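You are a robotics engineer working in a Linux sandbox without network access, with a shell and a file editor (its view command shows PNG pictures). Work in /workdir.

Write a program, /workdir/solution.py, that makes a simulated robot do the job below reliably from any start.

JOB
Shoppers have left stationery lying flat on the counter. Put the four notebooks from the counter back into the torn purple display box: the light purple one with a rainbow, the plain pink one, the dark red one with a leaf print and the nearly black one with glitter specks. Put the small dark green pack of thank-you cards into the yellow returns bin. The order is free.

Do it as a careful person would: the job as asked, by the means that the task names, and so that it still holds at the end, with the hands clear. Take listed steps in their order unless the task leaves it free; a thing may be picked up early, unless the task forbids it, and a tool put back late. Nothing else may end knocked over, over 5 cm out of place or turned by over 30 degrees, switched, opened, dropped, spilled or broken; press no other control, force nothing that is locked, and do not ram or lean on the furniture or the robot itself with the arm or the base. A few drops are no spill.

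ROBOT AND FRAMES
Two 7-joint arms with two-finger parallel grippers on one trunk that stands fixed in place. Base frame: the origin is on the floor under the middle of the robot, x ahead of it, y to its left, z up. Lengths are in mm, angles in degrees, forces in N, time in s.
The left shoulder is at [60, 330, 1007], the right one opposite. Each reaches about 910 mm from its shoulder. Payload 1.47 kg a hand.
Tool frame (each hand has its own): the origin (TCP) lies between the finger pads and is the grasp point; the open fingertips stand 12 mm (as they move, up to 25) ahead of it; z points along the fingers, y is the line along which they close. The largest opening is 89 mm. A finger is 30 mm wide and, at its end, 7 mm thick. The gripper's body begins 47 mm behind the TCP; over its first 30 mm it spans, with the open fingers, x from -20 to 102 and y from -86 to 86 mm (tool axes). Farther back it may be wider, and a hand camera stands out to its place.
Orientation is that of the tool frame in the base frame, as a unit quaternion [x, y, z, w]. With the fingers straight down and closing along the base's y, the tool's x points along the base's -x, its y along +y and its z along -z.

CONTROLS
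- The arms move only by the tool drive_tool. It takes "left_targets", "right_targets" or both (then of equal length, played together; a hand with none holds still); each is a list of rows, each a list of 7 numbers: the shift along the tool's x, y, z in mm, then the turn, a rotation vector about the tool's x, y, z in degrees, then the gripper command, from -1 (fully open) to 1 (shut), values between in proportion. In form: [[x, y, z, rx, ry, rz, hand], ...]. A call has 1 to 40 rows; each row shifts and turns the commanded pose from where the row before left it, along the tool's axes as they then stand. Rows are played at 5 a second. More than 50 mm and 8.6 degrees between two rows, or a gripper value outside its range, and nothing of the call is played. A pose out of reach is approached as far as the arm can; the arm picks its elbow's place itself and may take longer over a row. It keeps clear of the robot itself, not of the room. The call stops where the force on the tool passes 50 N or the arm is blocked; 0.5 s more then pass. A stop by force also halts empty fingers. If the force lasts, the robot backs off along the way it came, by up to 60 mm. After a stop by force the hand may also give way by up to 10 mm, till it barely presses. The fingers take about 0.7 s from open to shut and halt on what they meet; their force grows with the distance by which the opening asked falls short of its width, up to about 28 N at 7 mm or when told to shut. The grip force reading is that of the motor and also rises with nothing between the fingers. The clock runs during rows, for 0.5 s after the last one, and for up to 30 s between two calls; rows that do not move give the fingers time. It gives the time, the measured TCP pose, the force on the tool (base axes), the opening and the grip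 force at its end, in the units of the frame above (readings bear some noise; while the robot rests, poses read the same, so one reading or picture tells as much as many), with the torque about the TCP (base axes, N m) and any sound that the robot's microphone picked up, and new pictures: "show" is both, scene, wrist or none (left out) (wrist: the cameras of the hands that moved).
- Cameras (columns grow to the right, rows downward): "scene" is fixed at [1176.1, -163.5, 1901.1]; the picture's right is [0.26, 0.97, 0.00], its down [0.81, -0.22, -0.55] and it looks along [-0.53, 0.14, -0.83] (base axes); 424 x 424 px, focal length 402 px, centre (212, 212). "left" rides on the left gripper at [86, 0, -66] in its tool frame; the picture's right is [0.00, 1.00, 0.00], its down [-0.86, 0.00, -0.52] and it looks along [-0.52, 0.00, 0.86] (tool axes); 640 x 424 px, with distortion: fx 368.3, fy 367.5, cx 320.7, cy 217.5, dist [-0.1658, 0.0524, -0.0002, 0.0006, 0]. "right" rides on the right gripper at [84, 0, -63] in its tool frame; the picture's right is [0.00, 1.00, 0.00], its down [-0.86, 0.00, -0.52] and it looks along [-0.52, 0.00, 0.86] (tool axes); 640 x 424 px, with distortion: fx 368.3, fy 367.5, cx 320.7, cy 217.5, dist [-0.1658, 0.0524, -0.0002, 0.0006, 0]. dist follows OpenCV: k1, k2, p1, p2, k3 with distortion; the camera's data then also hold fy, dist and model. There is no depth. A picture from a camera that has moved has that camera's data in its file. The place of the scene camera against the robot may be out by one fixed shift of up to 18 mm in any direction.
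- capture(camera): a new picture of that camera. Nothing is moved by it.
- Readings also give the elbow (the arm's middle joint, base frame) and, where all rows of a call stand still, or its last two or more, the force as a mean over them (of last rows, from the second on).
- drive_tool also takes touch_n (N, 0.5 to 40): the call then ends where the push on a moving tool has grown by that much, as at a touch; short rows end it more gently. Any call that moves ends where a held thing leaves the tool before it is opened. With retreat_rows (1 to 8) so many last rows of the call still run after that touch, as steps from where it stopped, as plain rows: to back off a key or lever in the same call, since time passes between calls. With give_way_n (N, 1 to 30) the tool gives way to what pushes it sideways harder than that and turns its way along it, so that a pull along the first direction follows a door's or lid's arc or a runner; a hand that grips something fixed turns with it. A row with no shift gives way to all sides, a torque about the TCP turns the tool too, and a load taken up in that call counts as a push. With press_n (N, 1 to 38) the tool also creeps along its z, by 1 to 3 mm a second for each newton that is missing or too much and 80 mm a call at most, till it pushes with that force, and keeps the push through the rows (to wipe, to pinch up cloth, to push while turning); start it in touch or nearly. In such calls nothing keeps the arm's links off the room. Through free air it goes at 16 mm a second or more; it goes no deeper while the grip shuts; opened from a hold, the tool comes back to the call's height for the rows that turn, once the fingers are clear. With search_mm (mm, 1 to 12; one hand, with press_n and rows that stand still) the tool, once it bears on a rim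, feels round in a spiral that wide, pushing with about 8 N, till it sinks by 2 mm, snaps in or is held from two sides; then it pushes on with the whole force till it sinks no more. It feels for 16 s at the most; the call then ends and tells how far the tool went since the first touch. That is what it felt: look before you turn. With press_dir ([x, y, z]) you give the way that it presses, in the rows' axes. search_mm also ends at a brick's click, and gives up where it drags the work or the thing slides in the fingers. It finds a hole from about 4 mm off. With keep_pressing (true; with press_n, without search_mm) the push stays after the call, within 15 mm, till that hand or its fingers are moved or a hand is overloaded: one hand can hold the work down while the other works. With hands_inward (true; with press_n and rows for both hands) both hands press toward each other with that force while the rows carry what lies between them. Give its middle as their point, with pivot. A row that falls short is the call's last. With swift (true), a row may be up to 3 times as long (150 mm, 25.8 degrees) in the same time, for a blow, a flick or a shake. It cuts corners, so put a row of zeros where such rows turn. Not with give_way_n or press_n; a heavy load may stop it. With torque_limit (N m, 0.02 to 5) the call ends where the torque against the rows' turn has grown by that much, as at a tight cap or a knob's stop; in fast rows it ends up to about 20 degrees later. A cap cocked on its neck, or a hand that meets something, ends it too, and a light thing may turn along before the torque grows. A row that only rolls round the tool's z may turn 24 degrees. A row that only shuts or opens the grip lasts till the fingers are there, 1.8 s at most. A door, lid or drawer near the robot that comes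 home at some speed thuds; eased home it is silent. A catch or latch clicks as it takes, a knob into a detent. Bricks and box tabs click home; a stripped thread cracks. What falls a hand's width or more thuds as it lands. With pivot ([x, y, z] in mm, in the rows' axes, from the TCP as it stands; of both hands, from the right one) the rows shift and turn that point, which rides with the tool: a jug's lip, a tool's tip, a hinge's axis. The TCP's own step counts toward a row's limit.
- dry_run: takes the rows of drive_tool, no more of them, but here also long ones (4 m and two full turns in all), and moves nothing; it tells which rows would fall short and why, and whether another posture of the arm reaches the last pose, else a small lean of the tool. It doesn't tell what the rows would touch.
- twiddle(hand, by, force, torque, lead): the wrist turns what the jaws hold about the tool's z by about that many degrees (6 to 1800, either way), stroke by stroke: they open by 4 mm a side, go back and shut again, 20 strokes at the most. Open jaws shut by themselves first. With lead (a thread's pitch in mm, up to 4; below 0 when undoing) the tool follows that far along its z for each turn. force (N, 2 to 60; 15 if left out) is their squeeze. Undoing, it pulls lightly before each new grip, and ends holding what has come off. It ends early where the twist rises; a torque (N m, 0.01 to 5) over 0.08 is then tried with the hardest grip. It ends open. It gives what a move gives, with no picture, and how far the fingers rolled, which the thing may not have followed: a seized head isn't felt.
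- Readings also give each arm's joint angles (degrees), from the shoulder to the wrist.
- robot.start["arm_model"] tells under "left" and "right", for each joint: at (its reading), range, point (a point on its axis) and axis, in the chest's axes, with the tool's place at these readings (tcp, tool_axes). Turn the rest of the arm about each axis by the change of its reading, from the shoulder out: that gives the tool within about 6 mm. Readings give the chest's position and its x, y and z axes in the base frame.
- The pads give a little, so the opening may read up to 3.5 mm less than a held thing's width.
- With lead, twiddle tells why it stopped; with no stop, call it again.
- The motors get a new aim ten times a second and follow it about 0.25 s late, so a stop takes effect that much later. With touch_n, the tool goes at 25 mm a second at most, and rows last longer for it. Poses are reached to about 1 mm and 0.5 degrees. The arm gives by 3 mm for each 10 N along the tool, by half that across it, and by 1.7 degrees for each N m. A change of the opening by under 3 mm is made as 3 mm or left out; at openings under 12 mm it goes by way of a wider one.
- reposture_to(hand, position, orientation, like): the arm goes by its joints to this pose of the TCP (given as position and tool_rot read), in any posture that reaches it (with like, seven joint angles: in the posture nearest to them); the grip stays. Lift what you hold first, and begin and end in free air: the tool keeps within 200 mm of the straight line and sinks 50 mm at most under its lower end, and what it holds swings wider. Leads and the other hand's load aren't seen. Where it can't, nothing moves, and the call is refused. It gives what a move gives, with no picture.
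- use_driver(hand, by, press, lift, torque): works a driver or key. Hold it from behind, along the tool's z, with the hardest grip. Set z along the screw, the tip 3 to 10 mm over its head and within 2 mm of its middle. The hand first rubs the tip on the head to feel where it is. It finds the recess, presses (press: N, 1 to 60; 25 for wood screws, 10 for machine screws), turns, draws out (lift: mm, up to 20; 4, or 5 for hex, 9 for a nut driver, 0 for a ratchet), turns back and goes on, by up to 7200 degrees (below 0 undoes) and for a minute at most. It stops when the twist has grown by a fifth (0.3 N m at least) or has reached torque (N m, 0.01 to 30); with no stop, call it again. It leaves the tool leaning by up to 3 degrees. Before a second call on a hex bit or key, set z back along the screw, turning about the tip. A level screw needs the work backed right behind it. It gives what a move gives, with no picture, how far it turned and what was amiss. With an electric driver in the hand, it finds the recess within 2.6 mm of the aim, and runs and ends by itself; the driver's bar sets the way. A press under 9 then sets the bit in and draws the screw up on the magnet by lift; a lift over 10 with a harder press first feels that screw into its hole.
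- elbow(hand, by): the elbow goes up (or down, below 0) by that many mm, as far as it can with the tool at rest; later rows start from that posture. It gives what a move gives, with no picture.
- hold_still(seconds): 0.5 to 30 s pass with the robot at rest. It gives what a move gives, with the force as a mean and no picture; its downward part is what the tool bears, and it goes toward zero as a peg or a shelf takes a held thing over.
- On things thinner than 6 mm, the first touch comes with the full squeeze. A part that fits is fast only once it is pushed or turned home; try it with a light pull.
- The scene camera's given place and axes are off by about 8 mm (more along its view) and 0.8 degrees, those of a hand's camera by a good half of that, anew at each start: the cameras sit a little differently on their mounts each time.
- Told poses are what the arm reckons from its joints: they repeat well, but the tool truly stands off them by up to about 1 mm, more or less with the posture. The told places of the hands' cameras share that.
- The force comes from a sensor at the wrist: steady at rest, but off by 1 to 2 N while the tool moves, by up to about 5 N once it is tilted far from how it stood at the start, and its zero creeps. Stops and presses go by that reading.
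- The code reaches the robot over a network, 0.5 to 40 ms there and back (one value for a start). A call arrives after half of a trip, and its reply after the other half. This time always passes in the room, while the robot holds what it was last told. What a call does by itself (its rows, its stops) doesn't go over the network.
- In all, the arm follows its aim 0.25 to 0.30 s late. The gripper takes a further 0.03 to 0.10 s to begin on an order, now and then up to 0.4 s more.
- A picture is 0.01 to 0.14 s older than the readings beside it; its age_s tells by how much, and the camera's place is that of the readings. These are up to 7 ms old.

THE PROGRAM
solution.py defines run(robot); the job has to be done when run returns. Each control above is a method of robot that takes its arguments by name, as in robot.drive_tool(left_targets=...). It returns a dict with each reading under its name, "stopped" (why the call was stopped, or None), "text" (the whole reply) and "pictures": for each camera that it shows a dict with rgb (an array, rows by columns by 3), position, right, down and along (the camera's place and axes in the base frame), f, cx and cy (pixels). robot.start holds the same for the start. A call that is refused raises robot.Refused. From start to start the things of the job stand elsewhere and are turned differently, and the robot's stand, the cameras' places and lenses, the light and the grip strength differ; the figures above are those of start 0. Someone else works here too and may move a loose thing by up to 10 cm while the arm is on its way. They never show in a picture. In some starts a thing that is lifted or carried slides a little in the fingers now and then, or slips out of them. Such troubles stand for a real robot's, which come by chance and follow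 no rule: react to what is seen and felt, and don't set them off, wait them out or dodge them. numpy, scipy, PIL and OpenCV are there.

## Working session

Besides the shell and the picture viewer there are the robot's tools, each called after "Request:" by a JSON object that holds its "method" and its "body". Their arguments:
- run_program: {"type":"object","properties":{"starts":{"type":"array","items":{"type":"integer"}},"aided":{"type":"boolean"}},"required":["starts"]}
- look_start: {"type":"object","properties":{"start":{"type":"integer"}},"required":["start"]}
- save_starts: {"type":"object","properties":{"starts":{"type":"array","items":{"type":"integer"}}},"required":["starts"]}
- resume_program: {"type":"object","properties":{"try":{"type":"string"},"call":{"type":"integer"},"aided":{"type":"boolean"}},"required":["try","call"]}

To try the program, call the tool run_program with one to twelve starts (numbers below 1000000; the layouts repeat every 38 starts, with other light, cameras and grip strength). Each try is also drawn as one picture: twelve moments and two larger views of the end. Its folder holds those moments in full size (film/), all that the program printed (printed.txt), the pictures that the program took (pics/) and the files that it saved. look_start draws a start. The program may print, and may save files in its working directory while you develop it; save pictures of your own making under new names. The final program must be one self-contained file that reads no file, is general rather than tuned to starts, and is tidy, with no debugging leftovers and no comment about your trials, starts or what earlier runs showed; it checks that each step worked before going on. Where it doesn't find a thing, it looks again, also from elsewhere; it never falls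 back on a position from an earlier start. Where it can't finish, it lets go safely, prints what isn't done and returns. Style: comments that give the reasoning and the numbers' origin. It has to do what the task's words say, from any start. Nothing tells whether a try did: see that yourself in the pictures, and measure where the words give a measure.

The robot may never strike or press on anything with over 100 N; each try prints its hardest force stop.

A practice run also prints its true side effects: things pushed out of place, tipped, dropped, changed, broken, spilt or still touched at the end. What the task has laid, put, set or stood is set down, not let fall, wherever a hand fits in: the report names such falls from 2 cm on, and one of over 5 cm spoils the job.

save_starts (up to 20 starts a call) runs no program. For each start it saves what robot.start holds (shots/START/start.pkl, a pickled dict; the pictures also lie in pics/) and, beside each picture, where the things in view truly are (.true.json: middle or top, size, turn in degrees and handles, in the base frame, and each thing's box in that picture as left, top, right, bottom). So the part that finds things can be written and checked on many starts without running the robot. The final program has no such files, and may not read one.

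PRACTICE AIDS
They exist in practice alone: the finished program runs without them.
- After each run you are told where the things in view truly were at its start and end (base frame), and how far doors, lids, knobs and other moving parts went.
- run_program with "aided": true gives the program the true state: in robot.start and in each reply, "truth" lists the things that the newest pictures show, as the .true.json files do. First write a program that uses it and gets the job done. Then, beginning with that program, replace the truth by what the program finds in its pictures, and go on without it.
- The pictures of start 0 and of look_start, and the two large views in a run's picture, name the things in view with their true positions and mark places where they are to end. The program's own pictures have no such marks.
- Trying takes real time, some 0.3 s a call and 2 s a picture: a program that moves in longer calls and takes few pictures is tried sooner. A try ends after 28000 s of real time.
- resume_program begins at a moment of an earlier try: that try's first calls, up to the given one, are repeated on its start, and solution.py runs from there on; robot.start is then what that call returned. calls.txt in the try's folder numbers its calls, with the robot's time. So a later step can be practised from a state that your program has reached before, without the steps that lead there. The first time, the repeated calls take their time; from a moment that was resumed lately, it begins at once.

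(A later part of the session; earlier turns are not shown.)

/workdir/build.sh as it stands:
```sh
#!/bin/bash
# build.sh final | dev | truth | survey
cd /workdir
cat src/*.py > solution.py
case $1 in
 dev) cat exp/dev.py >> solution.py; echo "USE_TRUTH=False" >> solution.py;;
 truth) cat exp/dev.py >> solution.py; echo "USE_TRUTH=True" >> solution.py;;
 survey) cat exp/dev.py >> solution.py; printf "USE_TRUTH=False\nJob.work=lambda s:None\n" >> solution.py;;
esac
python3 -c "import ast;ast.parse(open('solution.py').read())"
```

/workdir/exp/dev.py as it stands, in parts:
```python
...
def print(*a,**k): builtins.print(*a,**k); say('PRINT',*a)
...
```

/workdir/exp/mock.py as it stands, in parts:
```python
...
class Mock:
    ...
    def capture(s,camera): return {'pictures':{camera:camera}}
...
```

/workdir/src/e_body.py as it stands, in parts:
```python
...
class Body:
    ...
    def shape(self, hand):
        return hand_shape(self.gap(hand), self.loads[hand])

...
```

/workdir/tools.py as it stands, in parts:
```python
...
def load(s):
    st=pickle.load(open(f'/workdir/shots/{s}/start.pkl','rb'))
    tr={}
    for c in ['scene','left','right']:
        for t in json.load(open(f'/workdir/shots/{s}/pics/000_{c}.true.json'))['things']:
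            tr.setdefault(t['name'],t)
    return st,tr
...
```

View /workdir/tmp/a.png

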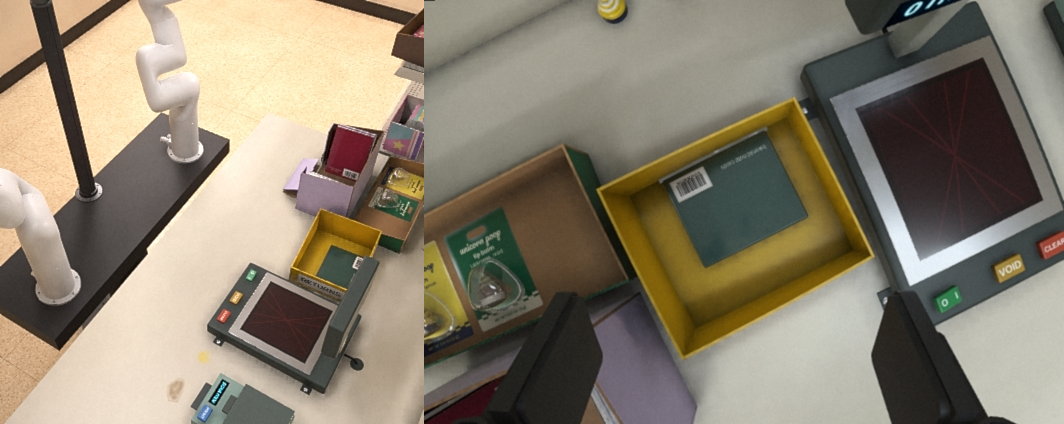

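```bash
cd /workdir && cat > solution.py <<'E'
def run(robot):
    s=robot.start
    for k in ('stopped','clock','left_position','left_tool_rot','left_force','left_finger_gap','left_joint angles','heard'): print(k,s.get(k))
    r=robot.capture(camera='scene')
    for t in r.get('truth',[]):
        if 'glitter' in t['name']: print(t)
E
python3 - <<'E'
import cv2,numpy as np
d='runs/036_start155/pics/'
names=['362_left','379_left','382_left','414_left','430_left','433_left','450_left','467_left','470_left']
ims=[]
for n in names:
    im=cv2.imread(d+n+'.png'); 
    c=np.zeros((424,640,3),np.uint8); c[:,:im.shape[1]]=im
    cv2.putText(c,n,(5,20),0,0.7,(0,255,255),2); ims.append(cv2.resize(c,(400,265)))
cv2.imwrite('tmp/a.png',np.vstack([np.hstack(ims[i:i+3]) for i in range(0,9,3)]))
E
```

```text
(no output)
```

View /workdir/tmp/a.png

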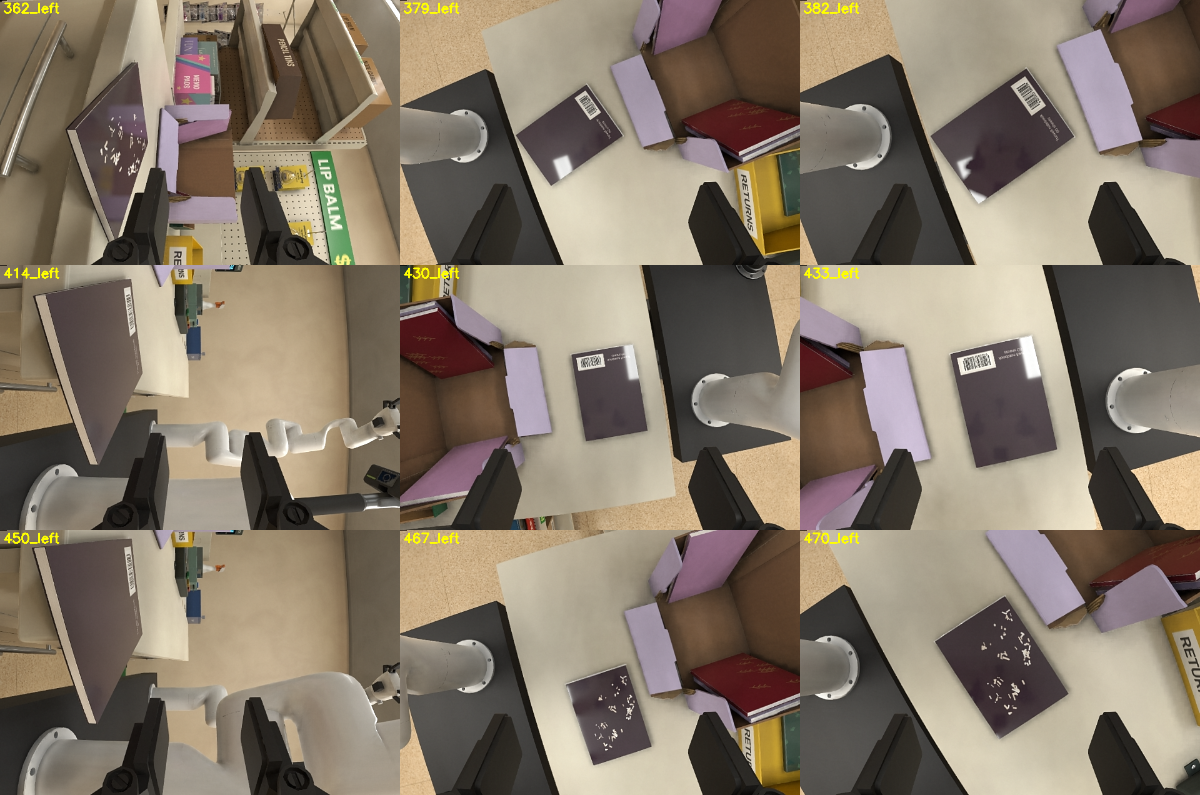

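Request:
{"method": "resume_program", "body": {"try": "036_start155", "call": 336, "aided": true}}

```text
start 155: the program ran to its end; ended at 593 s after 1 calls; force stops 0; side effects: none; picture: runs/037_start155/film.png
truly, at the start (base frame, mm): rainbow notebook middle [310.0, 195.0, 863.0], turned 1.0 degrees; torn display box top [561.0, 260.0, 863.0], turned -90.0 degrees; plain notebook middle [285.0, 416.0, 863.0], turned 26.0 degrees; leaf notebook middle [320.0, 10.0, 863.0], turned -90.0 degrees; glitter notebook middle [320.0, -140.0, 863.0], turned -90.0 degrees; small thank-you card pack middle [391.0, -533.0, 865.0], turned -89.0 degrees; returns bin middle [666.0, 8.0, 902.0], turned -99.0 degrees; price checker switch middle [506.0, -163.0, 899.0], turned to 12.0 degrees (shut -12.0, open 12.0); void key middle [506.0, -240.0, 898.0], slid to -0.0 (shut 0.0, open 3.0); clear key middle [506.0, -300.0, 898.0], slid to -0.0 (shut 0.0, open 3.0); torn box flap middle [455.0, 252.0, 870.0], turned to -0.0 degrees (shut 88.0, open 0.0); torn display box middle [560.0, 260.0, 944.0], turned -90.0 degrees
truly, at the end (base frame, mm): rainbow notebook middle [567.0, 163.0, 937.0], turned 2.0 degrees; torn display box top [561.0, 260.0, 863.0], turned -90.0 degrees; plain notebook middle [556.0, 353.0, 937.0], turned 4.0 degrees; leaf notebook middle [563.0, 174.0, 936.0], turned 2.0 degrees; glitter notebook middle [323.0, 252.0, 863.0], turned 102.0 degrees; small thank-you card pack middle [713.0, 9.0, 868.0], turned -98.0 degrees; returns bin middle [669.0, 7.0, 902.0], turned -98.0 degrees; torn box flap middle [455.0, 252.0, 870.0], turned to -0.0 degrees (shut 88.0, open 0.0); torn display box middle [560.0, 260.0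, 944.0], turned -90.0 degrees; price checker switch middle [506.0, -163.0, 899.0], turned to 12.0 degrees (shut -12.0, open 12.0); mint lip balm middle [730.0, 295.0, 880.0], turned -89.0 degrees; lip balm tray middle [730.0, 290.0, 890.0], turned -90.0 degrees
truly, parts that move: price checker switch turns from -12 (shut) to 12 (open) degrees: 12 at the start, 12 to 12 on the way, 12 at the end; void key slides from 0 (shut) to 3 (open) mm: -0 at the start, -0 to -0 on the way, -0 at the end; clear key slides from 0 (shut) to 3 (open) mm: -0 at the start, -0 to -0 on the way, -0 at the end; torn box flap turns from 88 (shut) to 0 (open) degrees: -0 at the start, -0 to -0 on the way, -0 at the end; print key slides from 0 (shut) to 3 (open) mm: -0 at the start, -0 to -0 on the way, -0 at the end; label printer lid turns from 0 (shut) to 110 (open) degrees: -0 at the start, -0 to -0 on the way, -0 at the end
stopped stopped (left hand): the held thing left the tool; the commanded pose is now the measured one
clock 593.3
left_position [367.0, 167.8, 1055.2]
left_tool_rot [0.814, -0.524, -0.04, -0.249]
left_force [-0.3, -0.3, 0.0]
left_finger_gap 0.0
left_joint angles [65.1, -20.5, -15.7, 124.0, -31.1, 90.5, -10.7]
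heard None
{'name': 'glitter notebook', 'centre': [323.0, 252.0, 863.0], 'size': [108.0, 152.0, 7.0], 'yaw': 102.0, 'tilt': 180, 'foot_top_z': [860.0, 867.0]}
```

Request:
{"method": "resume_program", "body": {"try": "036_start155", "call": 385, "aided": true}}

```text
start 155: the program ran to its end; ended at 664 s after 1 calls; force stops 0; side effects: notebook is still touched; picture: runs/038_start155/film.png
truly, at the start (base frame, mm): rainbow notebook middle [310.0, 195.0, 863.0], turned 1.0 degrees; torn display box top [561.0, 260.0, 863.0], turned -90.0 degrees; plain notebook middle [285.0, 416.0, 863.0], turned 26.0 degrees; leaf notebook middle [320.0, 10.0, 863.0], turned -90.0 degrees; glitter notebook middle [320.0, -140.0, 863.0], turned -90.0 degrees; small thank-you card pack middle [391.0, -533.0, 865.0], turned -89.0 degrees; returns bin middle [666.0, 8.0, 902.0], turned -99.0 degrees; price checker switch middle [506.0, -163.0, 899.0], turned to 12.0 degrees (shut -12.0, open 12.0); void key middle [506.0, -240.0, 898.0], slid to -0.0 (shut 0.0, open 3.0); clear key middle [506.0, -300.0, 898.0], slid to -0.0 (shut 0.0, open 3.0); torn box flap middle [455.0, 252.0, 870.0], turned to -0.0 degrees (shut 88.0, open 0.0); torn display box middle [560.0, 260.0, 944.0], turned -90.0 degrees
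truly, at the end (base frame, mm): rainbow notebook middle [567.0, 163.0, 937.0], turned 2.0 degrees; torn display box top [561.0, 260.0, 863.0], turned -90.0 degrees; plain notebook middle [556.0, 353.0, 937.0], turned 4.0 degrees; leaf notebook middle [563.0, 174.0, 936.0], turned 2.0 degrees; glitter notebook middle [342.0, 285.0, 956.0], turned -14.0 degrees; small thank-you card pack middle [713.0, 9.0, 868.0], turned -98.0 degrees; returns bin middle [669.0, 7.0, 902.0], turned -98.0 degrees; torn box flap middle [455.0, 252.0, 870.0], turned to -0.0 degrees (shut 88.0, open 0.0); torn display box middle [560.0, 260.0, 944.0], turned -90.0 degrees; mint lip balm middle [730.0, 295.0, 880.0], turned -89.0 degrees; lemon lip balm middle [730.0, 397.0, 880.0], turned -89.0 degrees; memo pad middle [660.0, 575.0, 926.0], turned -90.0 degrees; memo pad middle [673.0, 571.0, 926.0], turned -90.0 degrees; lip balm tray middle [730.0, 290.0, 890.0], turned -90.0 degrees
truly, parts that move: price checker switch turns from -12 (shut) to 12 (open) degrees: 12 at the start, 12 to 12 on the way, 12 at the end; void key slides from 0 (shut) to 3 (open) mm: -0 at the start, -0 to -0 on the way, -0 at the end; clear key slides from 0 (shut) to 3 (open) mm: -0 at the start, -0 to -0 on the way, -0 at the end; torn box flap turns from 88 (shut) to 0 (open) degrees: -0 at the start, -0 to -0 on the way, -0 at the end
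stopped None
clock 664.3
left_position [321.3, 326.3, 1028.2]
left_tool_rot [0.953, 0.014, -0.136, 0.271]
left_force [-0.2, -0.1, 0.0]
left_finger_gap 6.8
left_joint angles [32.4, -35.9, -43.2, 133.6, 7.4, 91.6, -0.3]
heard None
{'name': 'glitter notebook', 'centre': [342.0, 285.0, 956.0], 'size': [108.0, 152.0, 7.0], 'yaw': -14.0, 'tilt': 121, 'foot_top_z': [874.0, 1038.0]}
```

Request:
{"method": "resume_program", "body": {"try": "036_start155", "call": 421, "aided": true}}

```text
start 155: the program ran to its end; ended at 715 s after 1 calls; force stops 0; side effects: notebook was dropped, not set down; glitter notebook was let fall 10 cm into its place; picture: runs/039_start155/film.png
truly, at the start (base frame, mm): rainbow notebook middle [310.0, 195.0, 863.0], turned 1.0 degrees; torn display box top [561.0, 260.0, 863.0], turned -90.0 degrees; plain notebook middle [285.0, 416.0, 863.0], turned 26.0 degrees; leaf notebook middle [320.0, 10.0, 863.0], turned -90.0 degrees; glitter notebook middle [320.0, -140.0, 863.0], turned -90.0 degrees; small thank-you card pack middle [391.0, -533.0, 865.0], turned -89.0 degrees; returns bin middle [666.0, 8.0, 902.0], turned -99.0 degrees; price checker switch middle [506.0, -163.0, 899.0], turned to 12.0 degrees (shut -12.0, open 12.0); void key middle [506.0, -240.0, 898.0], slid to -0.0 (shut 0.0, open 3.0); clear key middle [506.0, -300.0, 898.0], slid to -0.0 (shut 0.0, open 3.0); torn box flap middle [455.0, 252.0, 870.0], turned to -0.0 degrees (shut 88.0, open 0.0); torn display box middle [560.0, 260.0, 944.0], turned -90.0 degrees
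truly, at the end (base frame, mm): 
truly, parts that move: price checker switch turns from -12 (shut) to 12 (open) degrees: 12 at the start, 12 to 12 on the way, 12 at the end; void key slides from 0 (shut) to 3 (open) mm: -0 at the start, -0 to -0 on the way, -0 at the end; clear key slides from 0 (shut) to 3 (open) mm: -0 at the start, -0 to -0 on the way, -0 at the end; torn box flap turns from 88 (shut) to 0 (open) degrees: -0 at the start, -0 to -0 on the way, -0 at the end
stopped None
clock 715.0
left_position [325.1, 246.5, 1057.0]
left_tool_rot [1.0, 0.02, 0.001, 0.001]
left_force [-0.1, 0.0, -0.3]
left_finger_gap 0.0
left_joint angles [-4.6, -41.8, 15.1, 136.1, 10.1, 84.6, 8.2]
heard None
```

```bash
cd /workdir && ./build.sh final && cmp solution.py runs/036_start152/solution.py && echo "identical to the tested file"
```

```text
identical to the tested file
```

Request:
{"method": "run_program", "body": {"starts": [156,165,166,167,168,172,173,174,175,176,177,179], "aided": false}}

```text
start 156: the program ran to its end; ended at 454 s after 266 calls; force stops 0; side effects: none; picture: runs/040_start156/film.png
truly, at the start (base frame, mm): rainbow notebook middle [337.0, 112.0, 863.0], turned 86.0 degrees; torn display box top [595.0, 293.0, 863.0], turned -86.0 degrees; plain notebook middle [336.0, 246.0, 863.0], turned -88.0 degrees; leaf notebook middle [370.0, -40.0, 863.0], turned -90.0 degrees; glitter notebook middle [397.0, -182.0, 863.0], turned 99.0 degrees; small thank-you card pack middle [476.0, -459.0, 865.0], turned -165.0 degrees; returns bin middle [572.0, 23.0, 902.0], turned 98.0 degrees; price checker switch middle [556.0, -213.0, 899.0], turned to 12.0 degrees (shut -12.0, open 12.0); torn box flap middle [490.0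, 277.0, 870.0], turned to -0.0 degrees (shut 88.0, open 0.0); void key middle [556.0, -290.0, 898.0], slid to -0.0 (shut 0.0, open 3.0); torn display box middle [594.0, 293.0, 944.0], turned -86.0 degrees; clear key middle [556.0, -350.0, 898.0], slid to -0.0 (shut 0.0, open 3.0)
truly, at the end (base frame, mm): rainbow notebook middle [610.0, 207.0, 936.0], turned -174.0 degrees; torn display box top [595.0, 292.0, 863.0], turned -86.0 degrees; plain notebook middle [609.0, 195.0, 937.0], turned -174.0 degrees; leaf notebook middle [600.0, 218.0, 935.0], turned 6.0 degrees; glitter notebook middle [603.0, 230.0, 933.0], turned -174.0 degrees; small thank-you card pack middle [616.0, 34.0, 868.0], turned 99.0 degrees; returns bin middle [576.0, 23.0, 902.0], turned 99.0 degrees
truly, parts that move: price checker switch turns from -12 (shut) to 12 (open) degrees: 12 at the start, 12 to 12 on the way, 12 at the end; torn box flap turns from 88 (shut) to 0 (open) degrees: -0 at the start, -0 to -0 on the way, -0 at the end; void key slides from 0 (shut) to 3 (open) mm: -0 at the start, -0 to -0 on the way, -0 at the end; clear key slides from 0 (shut) to 3 (open) mm: -0 at the start, -0 to -0 on the way, -0 at the end; top stock chest drawer slides from 0 (shut) to 615 (open) mm: 0 at the start, 0 to 0 on the way, 0 at the end; second stock chest drawer slides from 0 (shut) to 615 (open) mm: 0 at the start, 0 to 0 on the way, 0 at the end; left counter cupboard door turns from 0 (shut) to 108 (open) degrees: 0 at the start, 0 to 0 on the way, 0 at the end; print key slides from 0 (shut) to 3 (open) mm: -0 at the start, -0 to -0 on the way, -0 at the end

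start 165: the program ran to its end; ended at 627 s after 371 calls; force stops 0; side effects: none; picture: runs/040_start165/film.png
truly, at the start (base frame, mm): rainbow notebook middle [494.0, 38.0, 863.0], turned -82.0 degrees; torn display box top [601.0, 263.0, 863.0], turned -45.0 degrees; plain notebook middle [320.0, 165.0, 863.0], turned -68.0 degrees; leaf notebook middle [608.0, -85.0, 863.0], turned -45.0 degrees; glitter notebook middle [690.0, -195.0, 863.0], turned 140.0 degrees; small thank-you card pack middle [858.0, -360.0, 865.0], turned 53.0 degrees; returns bin middle [764.0, 71.0, 902.0], turned -45.0 degrees
truly, at the end (base frame, mm): rainbow notebook middle [653.0, 225.0, 937.0], turned -135.0 degrees; torn display box top [604.0, 265.0, 863.0], turned -45.0 degrees; plain notebook middle [674.0, 196.0, 937.0], turned 47.0 degrees; leaf notebook middle [646.0, 200.0, 938.0], turned -140.0 degrees; glitter notebook middle [529.0, 322.0, 937.0], turned 49.0 degrees; small thank-you card pack middle [783.0, 86.0, 868.0], turned 118.0 degrees; returns bin middle [764.0, 71.0, 902.0], turned -45.0 degrees
truly, parts that move: torn box flap turns from 88 (shut) to 0 (open) degrees: -0 at the start, -0 to -0 on the way, -0 at the end; price checker switch turns from -12 (shut) to 12 (open) degrees: 12 at the start, 12 to 12 on the way, 12 at the end; void key slides from 0 (shut) to 3 (open) mm: -0 at the start, -0 to -0 on the way, -0 at the end; clear key slides from 0 (shut) to 3 (open) mm: -0 at the start, -0 to -0 on the way, -0 at the end; top stock chest drawer slides from 0 (shut) to 615 (open) mm: 0 at the start, 0 to 0 on the way, 0 at the end; second stock chest drawer slides from 0 (shut) to 615 (open) mm: 0 at the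 start, 0 to 0 on the way, 0 at the end; label printer lid turns from 0 (shut) to 110 (open) degrees: -0 at the start, -0 to -0 on the way, -0 at the end; left counter cupboard door turns from 0 (shut) to 108 (open) degrees: 0 at the start, 0 to 0 on the way, 0 at the end
rainbow notebook: the rainbow notebook is not in the left hand
rainbow notebook: the rainbow notebook is not in the left hand

start 166: the program ran to its end; ended at 499 s after 279 calls; force stops 0; side effects: none; picture: runs/040_start166/film.png
truly, at the start (base frame, mm): rainbow notebook middle [440.0, 21.0, 863.0], turned -32.0 degrees; torn display box top [566.0, 227.0, 863.0], turned -45.0 degrees; plain notebook middle [295.0, 124.0, 863.0], turned 93.0 degrees; leaf notebook middle [547.0, -131.0, 863.0], turned 115.0 degrees; glitter notebook middle [714.0, -237.0, 863.0], turned -60.0 degrees; small thank-you card pack middle [851.0, -350.0, 865.0], turned -179.0 degrees; returns bin middle [774.0, 79.0, 902.0], turned 144.0 degrees; torn box flap middle [497.0, 146.0, 870.0], turned to -0.0 degrees (shut 88.0, open 0.0)
truly, at the end (base frame, mm): rainbow notebook middle [634.0, 169.0, 936.0], turned -133.0 degrees; torn display box top [567.0, 227.0, 863.0], turned -45.0 degrees; plain notebook middle [499.0, 290.0, 936.0], turned 50.0 degrees; leaf notebook middle [641.0, 162.0, 937.0], turned 47.0 degrees; glitter notebook middle [620.0, 174.0, 935.0], turned -133.0 degrees; small thank-you card pack middle [802.0, 114.0, 868.0], turned 142.0 degrees; returns bin middle [775.0, 80.0, 902.0], turned 143.0 degrees
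truly, parts that move: torn box flap turns from 88 (shut) to 0 (open) degrees: -0 at the start, -0 to -0 on the way, -0 at the end; price checker switch turns from -12 (shut) to 12 (open) degrees: 12 at the start, 12 to 12 on the way, 12 at the end; void key slides from 0 (shut) to 3 (open) mm: -0 at the start, -0 to -0 on the way, -0 at the end; clear key slides from 0 (shut) to 3 (open) mm: -0 at the start, -0 to -0 on the way, -0 at the end; top stock chest drawer slides from 0 (shut) to 615 (open) mm: 0 at the start, 0 to 0 on the way, 0 at the end; left counter cupboard door turns from 0 (shut) to 108 (open) degrees: 0 at the start, 0 to 0 on the way, 0 at the end; second stock chest drawer slides from 0 (shut) to 615 (open) mm: 0 at the start, 0 to 0 on the way, 0 at the end; print key slides from 0 (shut) to 3 (open) mm: -0 at the start, -0 to -0 on the way, -0 at the end

start 167: the program ran to its end; ended at 461 s after 266 calls; force stops 0; side effects: none; picture: runs/040_start167/film.png
truly, at the start (base frame, mm): rainbow notebook middle [455.0, 12.0, 863.0], turned -141.0 degrees; torn display box top [566.0, 227.0, 863.0], turned -45.0 degrees; plain notebook middle [257.0, 144.0, 863.0], turned -144.0 degrees; leaf notebook middle [573.0, -120.0, 863.0], turned -45.0 degrees; glitter notebook middle [679.0, -226.0, 863.0], turned -45.0 degrees; small thank-you card pack middle [825.0, -249.0, 865.0], turned 132.0 degrees; returns bin middle [735.0, 29.0, 902.0], turned 119.0 degrees
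truly, at the end (base frame, mm): rainbow notebook middle [638.0, 161.0, 937.0], turned -133.0 degrees; torn display box top [567.0, 227.0, 863.0], turned -45.0 degrees; plain notebook middle [624.0, 177.0, 935.0], turned -133.0 degrees; leaf notebook middle [629.0, 167.0, 936.0], turned -133.0 degrees; glitter notebook middle [493.0, 289.0, 937.0], turned -132.0 degrees; small thank-you card pack middle [773.0, 51.0, 868.0], turned 119.0 degrees; returns bin middle [736.0, 29.0, 902.0], turned 119.0 degrees
truly, parts that move: torn box flap turns from 88 (shut) to 0 (open) degrees: -0 at the start, -0 to -0 on the way, -0 at the end; price checker switch turns from -12 (shut) to 12 (open) degrees: 12 at the start, 12 to 12 on the way, 12 at the end; void key slides from 0 (shut) to 3 (open) mm: -0 at the start, -0 to -0 on the way, -0 at the end; clear key slides from 0 (shut) to 3 (open) mm: -0 at the start, -0 to -0 on the way, -0 at the end; second stock chest drawer slides from 0 (shut) to 615 (open) mm: 0 at the start, 0 to 0 on the way, 0 at the end; top stock chest drawer slides from 0 (shut) to 615 (open) mm: 0 at the start, 0 to 0 on the way, 0 at the end; left counter cupboard door turns from 0 (shut) to 108 (open) degrees: 0 at the start, 0 to 0 on the way, 0 at the end; right counter cupboard door turns from 0 (shut) to 108 (open) degrees: 0 at the start, 0 to 0 on the way, 0 at the end

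start 168: the program ran to its end; ended at 522 s after 311 calls; force stops 0; side effects: none; picture: runs/040_start168/film.png
truly, at the start (base frame, mm): rainbow notebook middle [247.0, -263.0, 863.0], turned -178.0 degrees; torn display box top [449.0, -190.0, 863.0], turned 83.0 degrees; plain notebook middle [239.0, -87.0, 863.0], turned -98.0 degrees; leaf notebook middle [246.0, -451.0, 863.0], turned -92.0 degrees; glitter notebook middle [326.0, -613.0, 863.0], turned 168.0 degrees; small thank-you card pack middle [309.0, -891.0, 865.0], turned 147.0 degrees; returns bin middle [586.0, -447.0, 902.0], turned -95.0 degrees; torn display box middle [450.0, -190.0, 944.0], turned 83.0 degrees; pencil tin tray middle [637.0, 208.0, 1225.0], turned -90.0 degrees; memo pad middle [610.0, 125.0, 926.0], turned -90.0 degrees; memo pad middle [623.0, 121.0, 926.0], turned -90.0 degrees
truly, at the end (base frame, mm): rainbow notebook middle [446.0, -277.0, 936.0], turned 177.0 degrees; torn display box top [451.0, -195.0, 863.0], turned 83.0 degrees; plain notebook middle [443.0, -107.0, 936.0], turned 174.0 degrees; leaf notebook middle [459.0, -285.0, 936.0], turned 177.0 degrees; glitter notebook middle [477.0, -99.0, 937.0], turned 174.0 degrees; small thank-you card pack middle [625.0, -447.0, 868.0], turned 85.0 degrees; returns bin middle [586.0, -447.0, 902.0], turned -95.0 degrees
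truly, parts that move: torn box flap turns from 88 (shut) to 0 (open) degrees: -0 at the start, -0 to -0 on the way, -0 at the end; price checker switch turns from -12 (shut) to 12 (open) degrees: 12 at the start, 12 to 12 on the way, 12 at the end; void key slides from 0 (shut) to 3 (open) mm: -0 at the start, -0 to -0 on the way, -0 at the end; clear key slides from 0 (shut) to 3 (open) mm: -0 at the start, -0 to -0 on the way, -0 at the end; left counter cupboard door turns from 0 (shut) to 108 (open) degrees: 0 at the start, 0 to 0 on the way, 0 at the end; top stock chest drawer slides from 0 (shut) to 615 (open) mm: 0 at the start, 0 to 0 on the way, 0 at the end; second stock chest drawer slides from 0 (shut) to 615 (open) mm: 0 at the start, 0 to 0 on the way, 0 at the end; label printer lid turns from 0 (shut) to 110 (open) degrees: -0 at the start, -0 to -0 on the way, -0 at the end
glitter notebook: the glitter notebook is not in the right hand
card pack: the card pack is not in the right hand

start 172: the program ran to its end; ended at 499 s after 282 calls; force stops 0; side effects: none; picture: runs/040_start172/film.png
truly, at the start (base frame, mm): rainbow notebook middle [310.0, 170.0, 863.0], turned -90.0 degrees; torn display box top [561.0, 260.0, 863.0], turned -90.0 degrees; plain notebook middle [276.0, 364.0, 863.0], turned 19.0 degrees; leaf notebook middle [308.0, 30.0, 863.0], turned -91.0 degrees; glitter notebook middle [301.0, -149.0, 863.0], turned -58.0 degrees; small thank-you card pack middle [443.0, -451.0, 865.0], turned 5.0 degrees; returns bin middle [510.0, -3.0, 902.0], turned -83.0 degrees; price checker switch middle [506.0, -162.0, 899.0], turned to 12.0 degrees (shut -12.0, open 12.0); void key middle [506.0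, -240.0, 898.0], slid to -0.0 (shut 0.0, open 3.0); clear key middle [506.0, -300.0, 898.0], slid to -0.0 (shut 0.0, open 3.0)
truly, at the end (base frame, mm): rainbow notebook middle [564.0, 162.0, 937.0], turned -178.0 degrees; torn display box top [561.0, 260.0, 863.0], turned -90.0 degrees; plain notebook middle [560.0, 354.0, 937.0], turned 3.0 degrees; leaf notebook middle [566.0, 172.0, 936.0], turned -178.0 degrees; glitter notebook middle [560.0, 343.0, 936.0], turned -177.0 degrees; small thank-you card pack middle [551.0, 3.0, 868.0], turned -83.0 degrees; returns bin middle [510.0, -3.0, 902.0], turned -83.0 degrees
truly, parts that move: price checker switch turns from -12 (shut) to 12 (open) degrees: 12 at the start, 12 to 12 on the way, 12 at the end; void key slides from 0 (shut) to 3 (open) mm: -0 at the start, -0 to -0 on the way, -0 at the end; clear key slides from 0 (shut) to 3 (open) mm: -0 at the start, -0 to -0 on the way, -0 at the end; torn box flap turns from 88 (shut) to 0 (open) degrees: -0 at the start, -0 to -0 on the way, -0 at the end; top stock chest drawer slides from 0 (shut) to 615 (open) mm: 0 at the start, 0 to 0 on the way, 0 at the end; second stock chest drawer slides from 0 (shut) to 615 (open) mm: 0 at the start, 0 to 0 on the way, 0 at the end; print key slides from 0 (shut) to 3 (open) mm: -0 at the start, -0 to -0 on the way, -0 at the end; label printer lid turns from 0 (shut) to 110 (open) degrees: -0 at the start, -0 to -0 on the way, -0 at the end

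start 173: the program ran to its end; ended at 450 s after 258 calls; force stops 0; side effects: none; picture: runs/040_start173/film.png
truly, at the start (base frame, mm): rainbow notebook middle [260.0, -280.0, 863.0], turned -90.0 degrees; torn display box top [511.0, -190.0, 863.0], turned -90.0 degrees; plain notebook middle [292.0, -84.0, 863.0], turned 13.0 degrees; leaf notebook middle [238.0, -436.0, 863.0], turned 64.0 degrees; glitter notebook middle [270.0, -590.0, 863.0], turned -90.0 degrees; small thank-you card pack middle [270.0, -830.0, 865.0], turned -83.0 degrees; returns bin middle [490.0, -440.0, 902.0], turned -90.0 degrees; torn box flap middle [405.0, -198.0, 870.0], turned to -0.0 degrees (shut 88.0, open 0.0); torn display box middle [510.0, -190.0, 944.0], turned -90.0 degrees; pencil tin tray middle [637.0, 208.0, 1225.0], turned -90.0 degrees; price checker switch middle [456.0, -613.0, 899.0], turned to 12.0 degrees (shut -12.0, open 12.0); memo pad middle [610.0, 125.0, 926.0], turned -90.0 degrees; memo pad middle [623.0, 121.0, 926.0], turned -90.0 degrees
truly, at the end (base frame, mm): rainbow notebook middle [507.0, -106.0, 937.0], turned 3.0 degrees; torn display box top [511.0, -190.0, 863.0], turned -90.0 degrees; plain notebook middle [517.0, -276.0, 935.0], turned -178.0 degrees; leaf notebook middle [505.0, -95.0, 937.0], turned -177.0 degrees; glitter notebook middle [518.0, -286.0, 936.0], turned -178.0 degrees; small thank-you card pack middle [492.0, -415.0, 868.0], turned 0.0 degrees; returns bin middle [490.0, -440.0, 902.0], turned -90.0 degrees
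truly, parts that move: torn box flap turns from 88 (shut) to 0 (open) degrees: -0 at the start, -0 to -0 on the way, -0 at the end; price checker switch turns from -12 (shut) to 12 (open) degrees: 12 at the start, 12 to 12 on the way, 12 at the end; void key slides from 0 (shut) to 3 (open) mm: -0 at the start, -0 to -0 on the way, -0 at the end; clear key slides from 0 (shut) to 3 (open) mm: -0 at the start, -0 to -0 on the way, -0 at the end; left counter cupboard door turns from 0 (shut) to 108 (open) degrees: 0 at the start, 0 to 0 on the way, 0 at the end; top stock chest drawer slides from 0 (shut) to 615 (open) mm: 0 at the start, 0 to 0 on the way, 0 at the end; right counter cupboard door turns from 0 (shut) to 108 (open) degrees: 0 at the start, 0 to 0 on the way, 0 at the end; label printer lid turns from 0 (shut) to 110 (open) degrees: -0 at the start, -0 to -0 on the way, -0 at the end
pink notebook: the pink notebook is not in the right hand

start 174: the program ran to its end; ended at 451 s after 256 calls; force stops 0; side effects: none; picture: runs/040_start174/film.png
truly, at the start (base frame, mm): rainbow notebook middle [398.0, 39.0, 863.0], turned 124.0 degrees; torn display box top [531.0, 263.0, 863.0], turned -45.0 degrees; plain notebook middle [286.0, 182.0, 863.0], turned -125.0 degrees; leaf notebook middle [501.0, -114.0, 863.0], turned 40.0 degrees; glitter notebook middle [637.0, -207.0, 863.0], turned 134.0 degrees; small thank-you card pack middle [835.0, -327.0, 865.0], turned -43.0 degrees; returns bin middle [702.0, 52.0, 902.0], turned -50.0 degrees; torn box flap middle [462.0, 181.0, 870.0], turned to -0.0 degrees (shut 88.0, open 0.0); torn display box middle [530.0, 262.0, 944.0], turned -45.0 degrees
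truly, at the end (base frame, mm): rainbow notebook middle [596.0, 204.0, 936.0], turned 47.0 degrees; torn display box top [532.0, 262.0, 863.0], turned -45.0 degrees; plain notebook middle [586.0, 207.0, 935.0], turned -133.0 degrees; leaf notebook middle [603.0, 195.0, 937.0], turned 47.0 degrees; glitter notebook middle [466.0, 331.0, 937.0], turned -130.0 degrees; small thank-you card pack middle [736.0, 80.0, 868.0], turned -50.0 degrees; returns bin middle [703.0, 52.0, 902.0], turned -50.0 degrees; sealed note card case middle [424.0, 721.0, 1600.0], turned -44.0 degrees
truly, parts that move: torn box flap turns from 88 (shut) to 0 (open) degrees: -0 at the start, -0 to -0 on the way, -0 at the end; price checker switch turns from -12 (shut) to 12 (open) degrees: 12 at the start, 12 to 12 on the way, 12 at the end; void key slides from 0 (shut) to 3 (open) mm: -0 at the start, -0 to -0 on the way, -0 at the end; clear key slides from 0 (shut) to 3 (open) mm: -0 at the start, -0 to -0 on the way, -0 at the end; top stock chest drawer slides from 0 (shut) to 615 (open) mm: 0 at the start, 0 to 0 on the way, 0 at the end; left counter cupboard door turns from 0 (shut) to 108 (open) degrees: 0 at the start, 0 to 0 on the way, 0 at the end; second stock chest drawer slides from 0 (shut) to 615 (open) mm: 0 at the start, 0 to 0 on the way, 0 at the end; right counter cupboard door turns from 0 (shut) to 108 (open) degrees: 0 at the start, 0 to 0 on the way, 0 at the end

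start 175: the program ran to its end; ended at 455 s after 265 calls; force stops 0; side effects: none; picture: runs/040_start175/film.png
truly, at the start (base frame, mm): rainbow notebook middle [446.0, -16.0, 863.0], turned 35.0 degrees; torn display box top [531.0, 192.0, 863.0], turned -45.0 degrees; plain notebook middle [250.0, 102.0, 863.0], turned 38.0 degrees; leaf notebook middle [537.0, -155.0, 863.0], turned -45.0 degrees; glitter notebook middle [618.0, -280.0, 863.0], turned 125.0 degrees; small thank-you card pack middle [797.0, -402.0, 865.0], turned 10.0 degrees; returns bin middle [693.0, 0.0, 902.0], turned -45.0 degrees; torn box flap middle [462.0, 111.0, 870.0], turned to -0.0 degrees (shut 88.0, open 0.0); torn display box middle [530.0, 191.0, 944.0], turned -45.0 degrees
truly, at the end (base frame, mm): rainbow notebook middle [464.0, 253.0, 936.0], turned 49.0 degrees; torn display box top [531.0, 191.0, 863.0], turned -45.0 degrees; plain notebook middle [588.0, 144.0, 934.0], turned 47.0 degrees; leaf notebook middle [583.0, 121.0, 936.0], turned -133.0 degrees; glitter notebook middle [602.0, 125.0, 936.0], turned 47.0 degrees; small thank-you card pack middle [725.0, 30.0, 868.0], turned -45.0 degrees; returns bin middle [693.0, 1.0, 902.0], turned -45.0 degrees
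truly, parts that move: torn box flap turns from 88 (shut) to 0 (open) degrees: -0 at the start, -0 to -0 on the way, -0 at the end; price checker switch turns from -12 (shut) to 12 (open) degrees: 12 at the start, 12 to 12 on the way, 12 at the end; void key slides from 0 (shut) to 3 (open) mm: -0 at the start, -0 to -0 on the way, -0 at the end; clear key slides from 0 (shut) to 3 (open) mm: -0 at the start, -0 to -0 on the way, -0 at the end; print key slides from 0 (shut) to 3 (open) mm: -0 at the start, -0 to -0 on the way, -0 at the end; left counter cupboard door turns from 0 (shut) to 108 (open) degrees: 0 at the start, 0 to 0 on the way, 0 at the end; top stock chest drawer slides from 0 (shut) to 615 (open) mm: 0 at the start, 0 to 0 on the way, 0 at the end; second stock chest drawer slides from 0 (shut) to 615 (open) mm: 0 at the start, 0 to 0 on the way, 0 at the end

start 176: the program ran to its end; ended at 583 s after 333 calls; force stops 0; side effects: none; picture: runs/040_start176/film.png
truly, at the start (base frame, mm): rainbow notebook middle [382.0, 190.0, 863.0], turned 87.0 degrees; torn display box top [611.0, 310.0, 863.0], turned -90.0 degrees; plain notebook middle [379.0, 436.0, 863.0], turned -168.0 degrees; leaf notebook middle [370.0, 60.0, 863.0], turned -90.0 degrees; glitter notebook middle [473.0, -89.0, 863.0], turned 2.0 degrees; small thank-you card pack middle [376.0, -502.0, 865.0], turned -5.0 degrees; returns bin middle [713.0, 57.0, 902.0], turned -96.0 degrees; price checker switch middle [556.0, -113.0, 899.0], turned to 12.0 degrees (shut -12.0, open 12.0); void key middle [556.0, -190.0, 898.0], slid to -0.0 (shut 0.0, open 3.0); clear key middle [556.0, -250.0, 898.0], slid to -0.0 (shut 0.0, open 3.0); torn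 box flap middle [505.0, 302.0, 870.0], turned to -0.0 degrees (shut 88.0, open 0.0); torn display box middle [610.0, 310.0, 944.0], turned -90.0 degrees
truly, at the end (base frame, mm): 
truly, parts that move: price checker switch turns from -12 (shut) to 12 (open) degrees: 12 at the start, 12 to 12 on the way, 12 at the end; void key slides from 0 (shut) to 3 (open) mm: -0 at the start, -0 to -0 on the way, -0 at the end; clear key slides from 0 (shut) to 3 (open) mm: -0 at the start, -0 to -0 on the way, -0 at the end; torn box flap turns from 88 (shut) to 0 (open) degrees: -0 at the start, -0 to -0 on the way, -0 at the end; top stock chest drawer slides from 0 (shut) to 615 (open) mm: 0 at the start, 0 to 0 on the way, 0 at the end; second stock chest drawer slides from 0 (shut) to 615 (open) mm: 0 at the start, 0 to 0 on the way, 0 at the end; print key slides from 0 (shut) to 3 (open) mm: -0 at the start, -0 to -0 on the way, -0 at the end; label printer lid turns from 0 (shut) to 110 (open) degrees: -0 at the start, -0 to -0 on the way, -0 at the end
glitter notebook: the glitter notebook is not in the left hand

start 177: the program ran to its end; ended at 447 s after 256 calls; force stops 0; side effects: none; picture: runs/040_start177/film.png
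truly, at the start (base frame, mm): rainbow notebook middle [453.0, -14.0, 863.0], turned -45.0 degrees; torn display box top [566.0, 227.0, 863.0], turned -45.0 degrees; plain notebook middle [372.0, 92.0, 863.0], turned -47.0 degrees; leaf notebook middle [567.0, -130.0, 863.0], turned -109.0 degrees; glitter notebook middle [742.0, -197.0, 863.0], turned 142.0 degrees; small thank-you card pack middle [830.0, -359.0, 865.0], turned -23.0 degrees; returns bin middle [728.0, 35.0, 902.0], turned -45.0 degrees; torn box flap middle [497.0, 146.0, 870.0], turned to -0.0 degrees (shut 88.0, open 0.0); torn display box middle [566.0, 226.0, 944.0], turned -45.0 degrees; sealed pencil tin middle [428.0, 529.0, 1185.0], turned -51.0 degrees
truly, at the end (base frame, mm): rainbow notebook middle [633.0, 168.0, 936.0], turned -133.0 degrees; torn display box top [567.0, 227.0, 863.0], turned -45.0 degrees; plain notebook middle [621.0, 177.0, 935.0], turned -134.0 degrees; leaf notebook middle [641.0, 160.0, 937.0], turned -133.0 degrees; glitter notebook middle [501.0, 293.0, 937.0], turned 50.0 degrees; small thank-you card pack middle [761.0, 64.0, 868.0], turned -45.0 degrees; returns bin middle [729.0, 36.0, 902.0], turned -45.0 degrees
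truly, parts that move: torn box flap turns from 88 (shut) to 0 (open) degrees: -0 at the start, -0 to -0 on the way, -0 at the end; price checker switch turns from -12 (shut) to 12 (open) degrees: 12 at the start, 12 to 12 on the way, 12 at the end; void key slides from 0 (shut) to 3 (open) mm: -0 at the start, -0 to -0 on the way, -0 at the end; clear key slides from 0 (shut) to 3 (open) mm: -0 at the start, -0 to -0 on the way, -0 at the end; top stock chest drawer slides from 0 (shut) to 615 (open) mm: 0 at the start, 0 to 0 on the way, 0 at the end; left counter cupboard door turns from 0 (shut) to 108 (open) degrees: 0 at the start, 0 to 0 on the way, 0 at the end; second stock chest drawer slides from 0 (shut) to 615 (open) mm: 0 at the start, 0 to 0 on the way, 0 at the end; label printer lid turns from 0 (shut) to 110 (open) degrees: -0 at the start, -0 to -0 on the way, -0 at the end

start 179: the program ran to its end; ended at 460 s after 248 calls; force stops 0; side effects: none; picture: runs/040_start179/film.png
truly, at the start (base frame, mm): rainbow notebook middle [360.0, 220.0, 863.0], turned -90.0 degrees; torn display box top [611.0, 310.0, 863.0], turned -90.0 degrees; plain notebook middle [401.0, 402.0, 863.0], turned -41.0 degrees; leaf notebook middle [350.0, 64.0, 863.0], turned 118.0 degrees; glitter notebook middle [370.0, -90.0, 863.0], turned -90.0 degrees; small thank-you card pack middle [385.0, -418.0, 865.0], turned -62.0 degrees; returns bin middle [569.0, 55.0, 902.0], turned -94.0 degrees; torn box flap middle [505.0, 302.0, 870.0], turned to -0.0 degrees (shut 88.0, open 0.0); price checker switch middle [556.0, -113.0, 899.0], turned to 12.0 degrees (shut -12.0, open 12.0)
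truly, at the end (base frame, mm): rainbow notebook middle [616.0, 210.0, 937.0], turned 2.0 degrees; torn display box top [611.0, 310.0, 863.0], turned -90.0 degrees; plain notebook middle [606.0, 391.0, 936.0], turned 3.0 degrees; leaf notebook middle [609.0, 404.0, 937.0], turned -177.0 degrees; glitter notebook middle [618.0, 223.0, 936.0], turned -178.0 degrees; small thank-you card pack middle [573.0, 81.0, 868.0], turned -4.0 degrees; returns bin middle [569.0, 55.0, 902.0], turned -94.0 degrees
truly, parts that move: torn box flap turns from 88 (shut) to 0 (open) degrees: -0 at the start, -0 to -0 on the way, 0 at the end; price checker switch turns from -12 (shut) to 12 (open) degrees: 12 at the start, 12 to 12 on the way, 12 at the end; top stock chest drawer slides from 0 (shut) to 615 (open) mm: 0 at the start, 0 to 0 on the way, 0 at the end; void key slides from 0 (shut) to 3 (open) mm: -0 at the start, -0 to -0 on the way, -0 at the end; clear key slides from 0 (shut) to 3 (open) mm: -0 at the start, -0 to -0 on the way, -0 at the end; second stock chest drawer slides from 0 (shut) to 615 (open) mm: 0 at the start, 0 to 0 on the way, 0 at the end; left counter cupboard door turns from 0 (shut) to 108 (open) degrees: 0 at the start, 0 to 0 on the way, 0 at the end; print key slides from 0 (shut) to 3 (open) mm: -0 at the start, -0 to -0 on the way, -0 at the end
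```

```bash
cd /workdir && python3 - <<'E'
import cv2,numpy as np,glob,json
rows=[]
for run,box in (('040_start176',(611,310)),('036_start158',(611,310))):
    fs=sorted(glob.glob(f'runs/{run}/pics/*_left.png')+glob.glob(f'runs/{run}/pics/*_right.png'))
    def looks_at_box(f):
        c=json.load(open(f[:-4]+'.json')); p,a=np.array(c['position']),np.array(c['along'])
        return a[2]<-0.4 and np.hypot(*((p+a*(860-p[2])/a[2])[:2]-box))<40
    last=[f for f in fs if looks_at_box(f)][-1]
    print(run,last,fs[-1])
    sc=cv2.imread(sorted(glob.glob(f'runs/{run}/pics/*_scene.png'))[-1])
    crop=cv2.resize(cv2.imread(last)[40:384,130:510],None,fx=424/344,fy=424/344,interpolation=cv2.INTER_CUBIC)[:424]
    rows.append(np.hstack([sc,crop,cv2.imread(fs[-1])[:,100:540]]))
cv2.imwrite('tmp/a.png',np.vstack(rows))
E
```

```text
040_start176 runs/040_start176/pics/301_left.png runs/040_start176/pics/363_left.png
036_start158 runs/036_start158/pics/252_left.png runs/036_start158/pics/307_left.png
```

View /workdir/tmp/a.png

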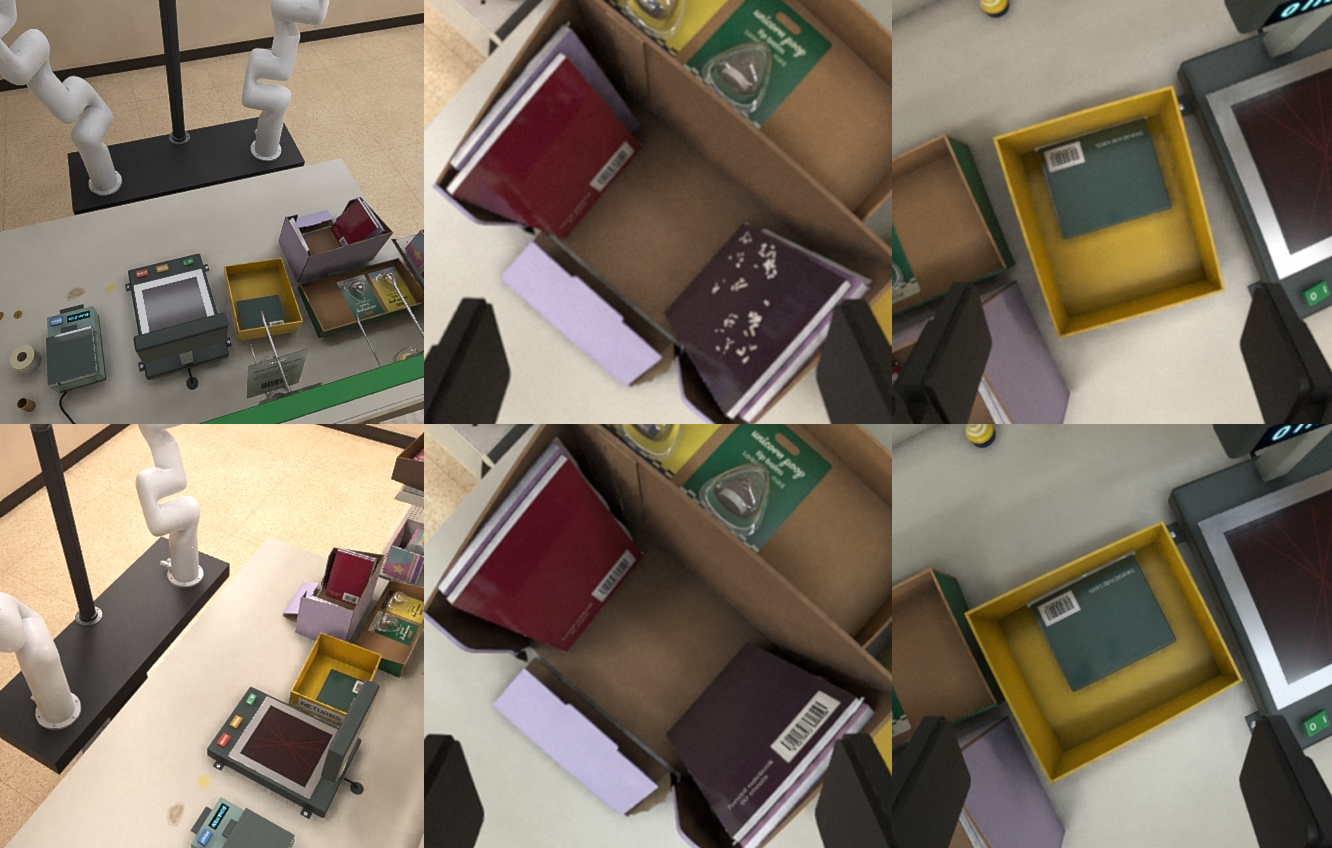

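```bash
cd /workdir && cmp solution.py runs/040_start156/solution.py && echo same; grep -nE "open\(|pickle|truth|imwrite|np\.save|sleep|TODO|debug|\btrial|\bstart [0-9]|layout" solution.py; grep -n "print(" solution.py; grep -nE "^(import|from) " solution.py
```

```text
same
1963:                print(f"{flat.name}: {trouble}")
2078:                print(f"{flat.name}: {trouble}")
2105:        print(trouble)
2107:        print(f"Not done: the {flat.name} is not in the {flat.home}.")
13:import contextlib
14:import copy
15:import itertools
16:import re
17:from dataclasses import dataclass, replace
19:import cv2
20:import numpy as np
21:from scipy import ndimage, sparse
22:from scipy.interpolate import interp1d
23:from scipy.sparse.csgraph import dijkstra
24:from scipy.spatial.transform import Rotation, Slerp
```

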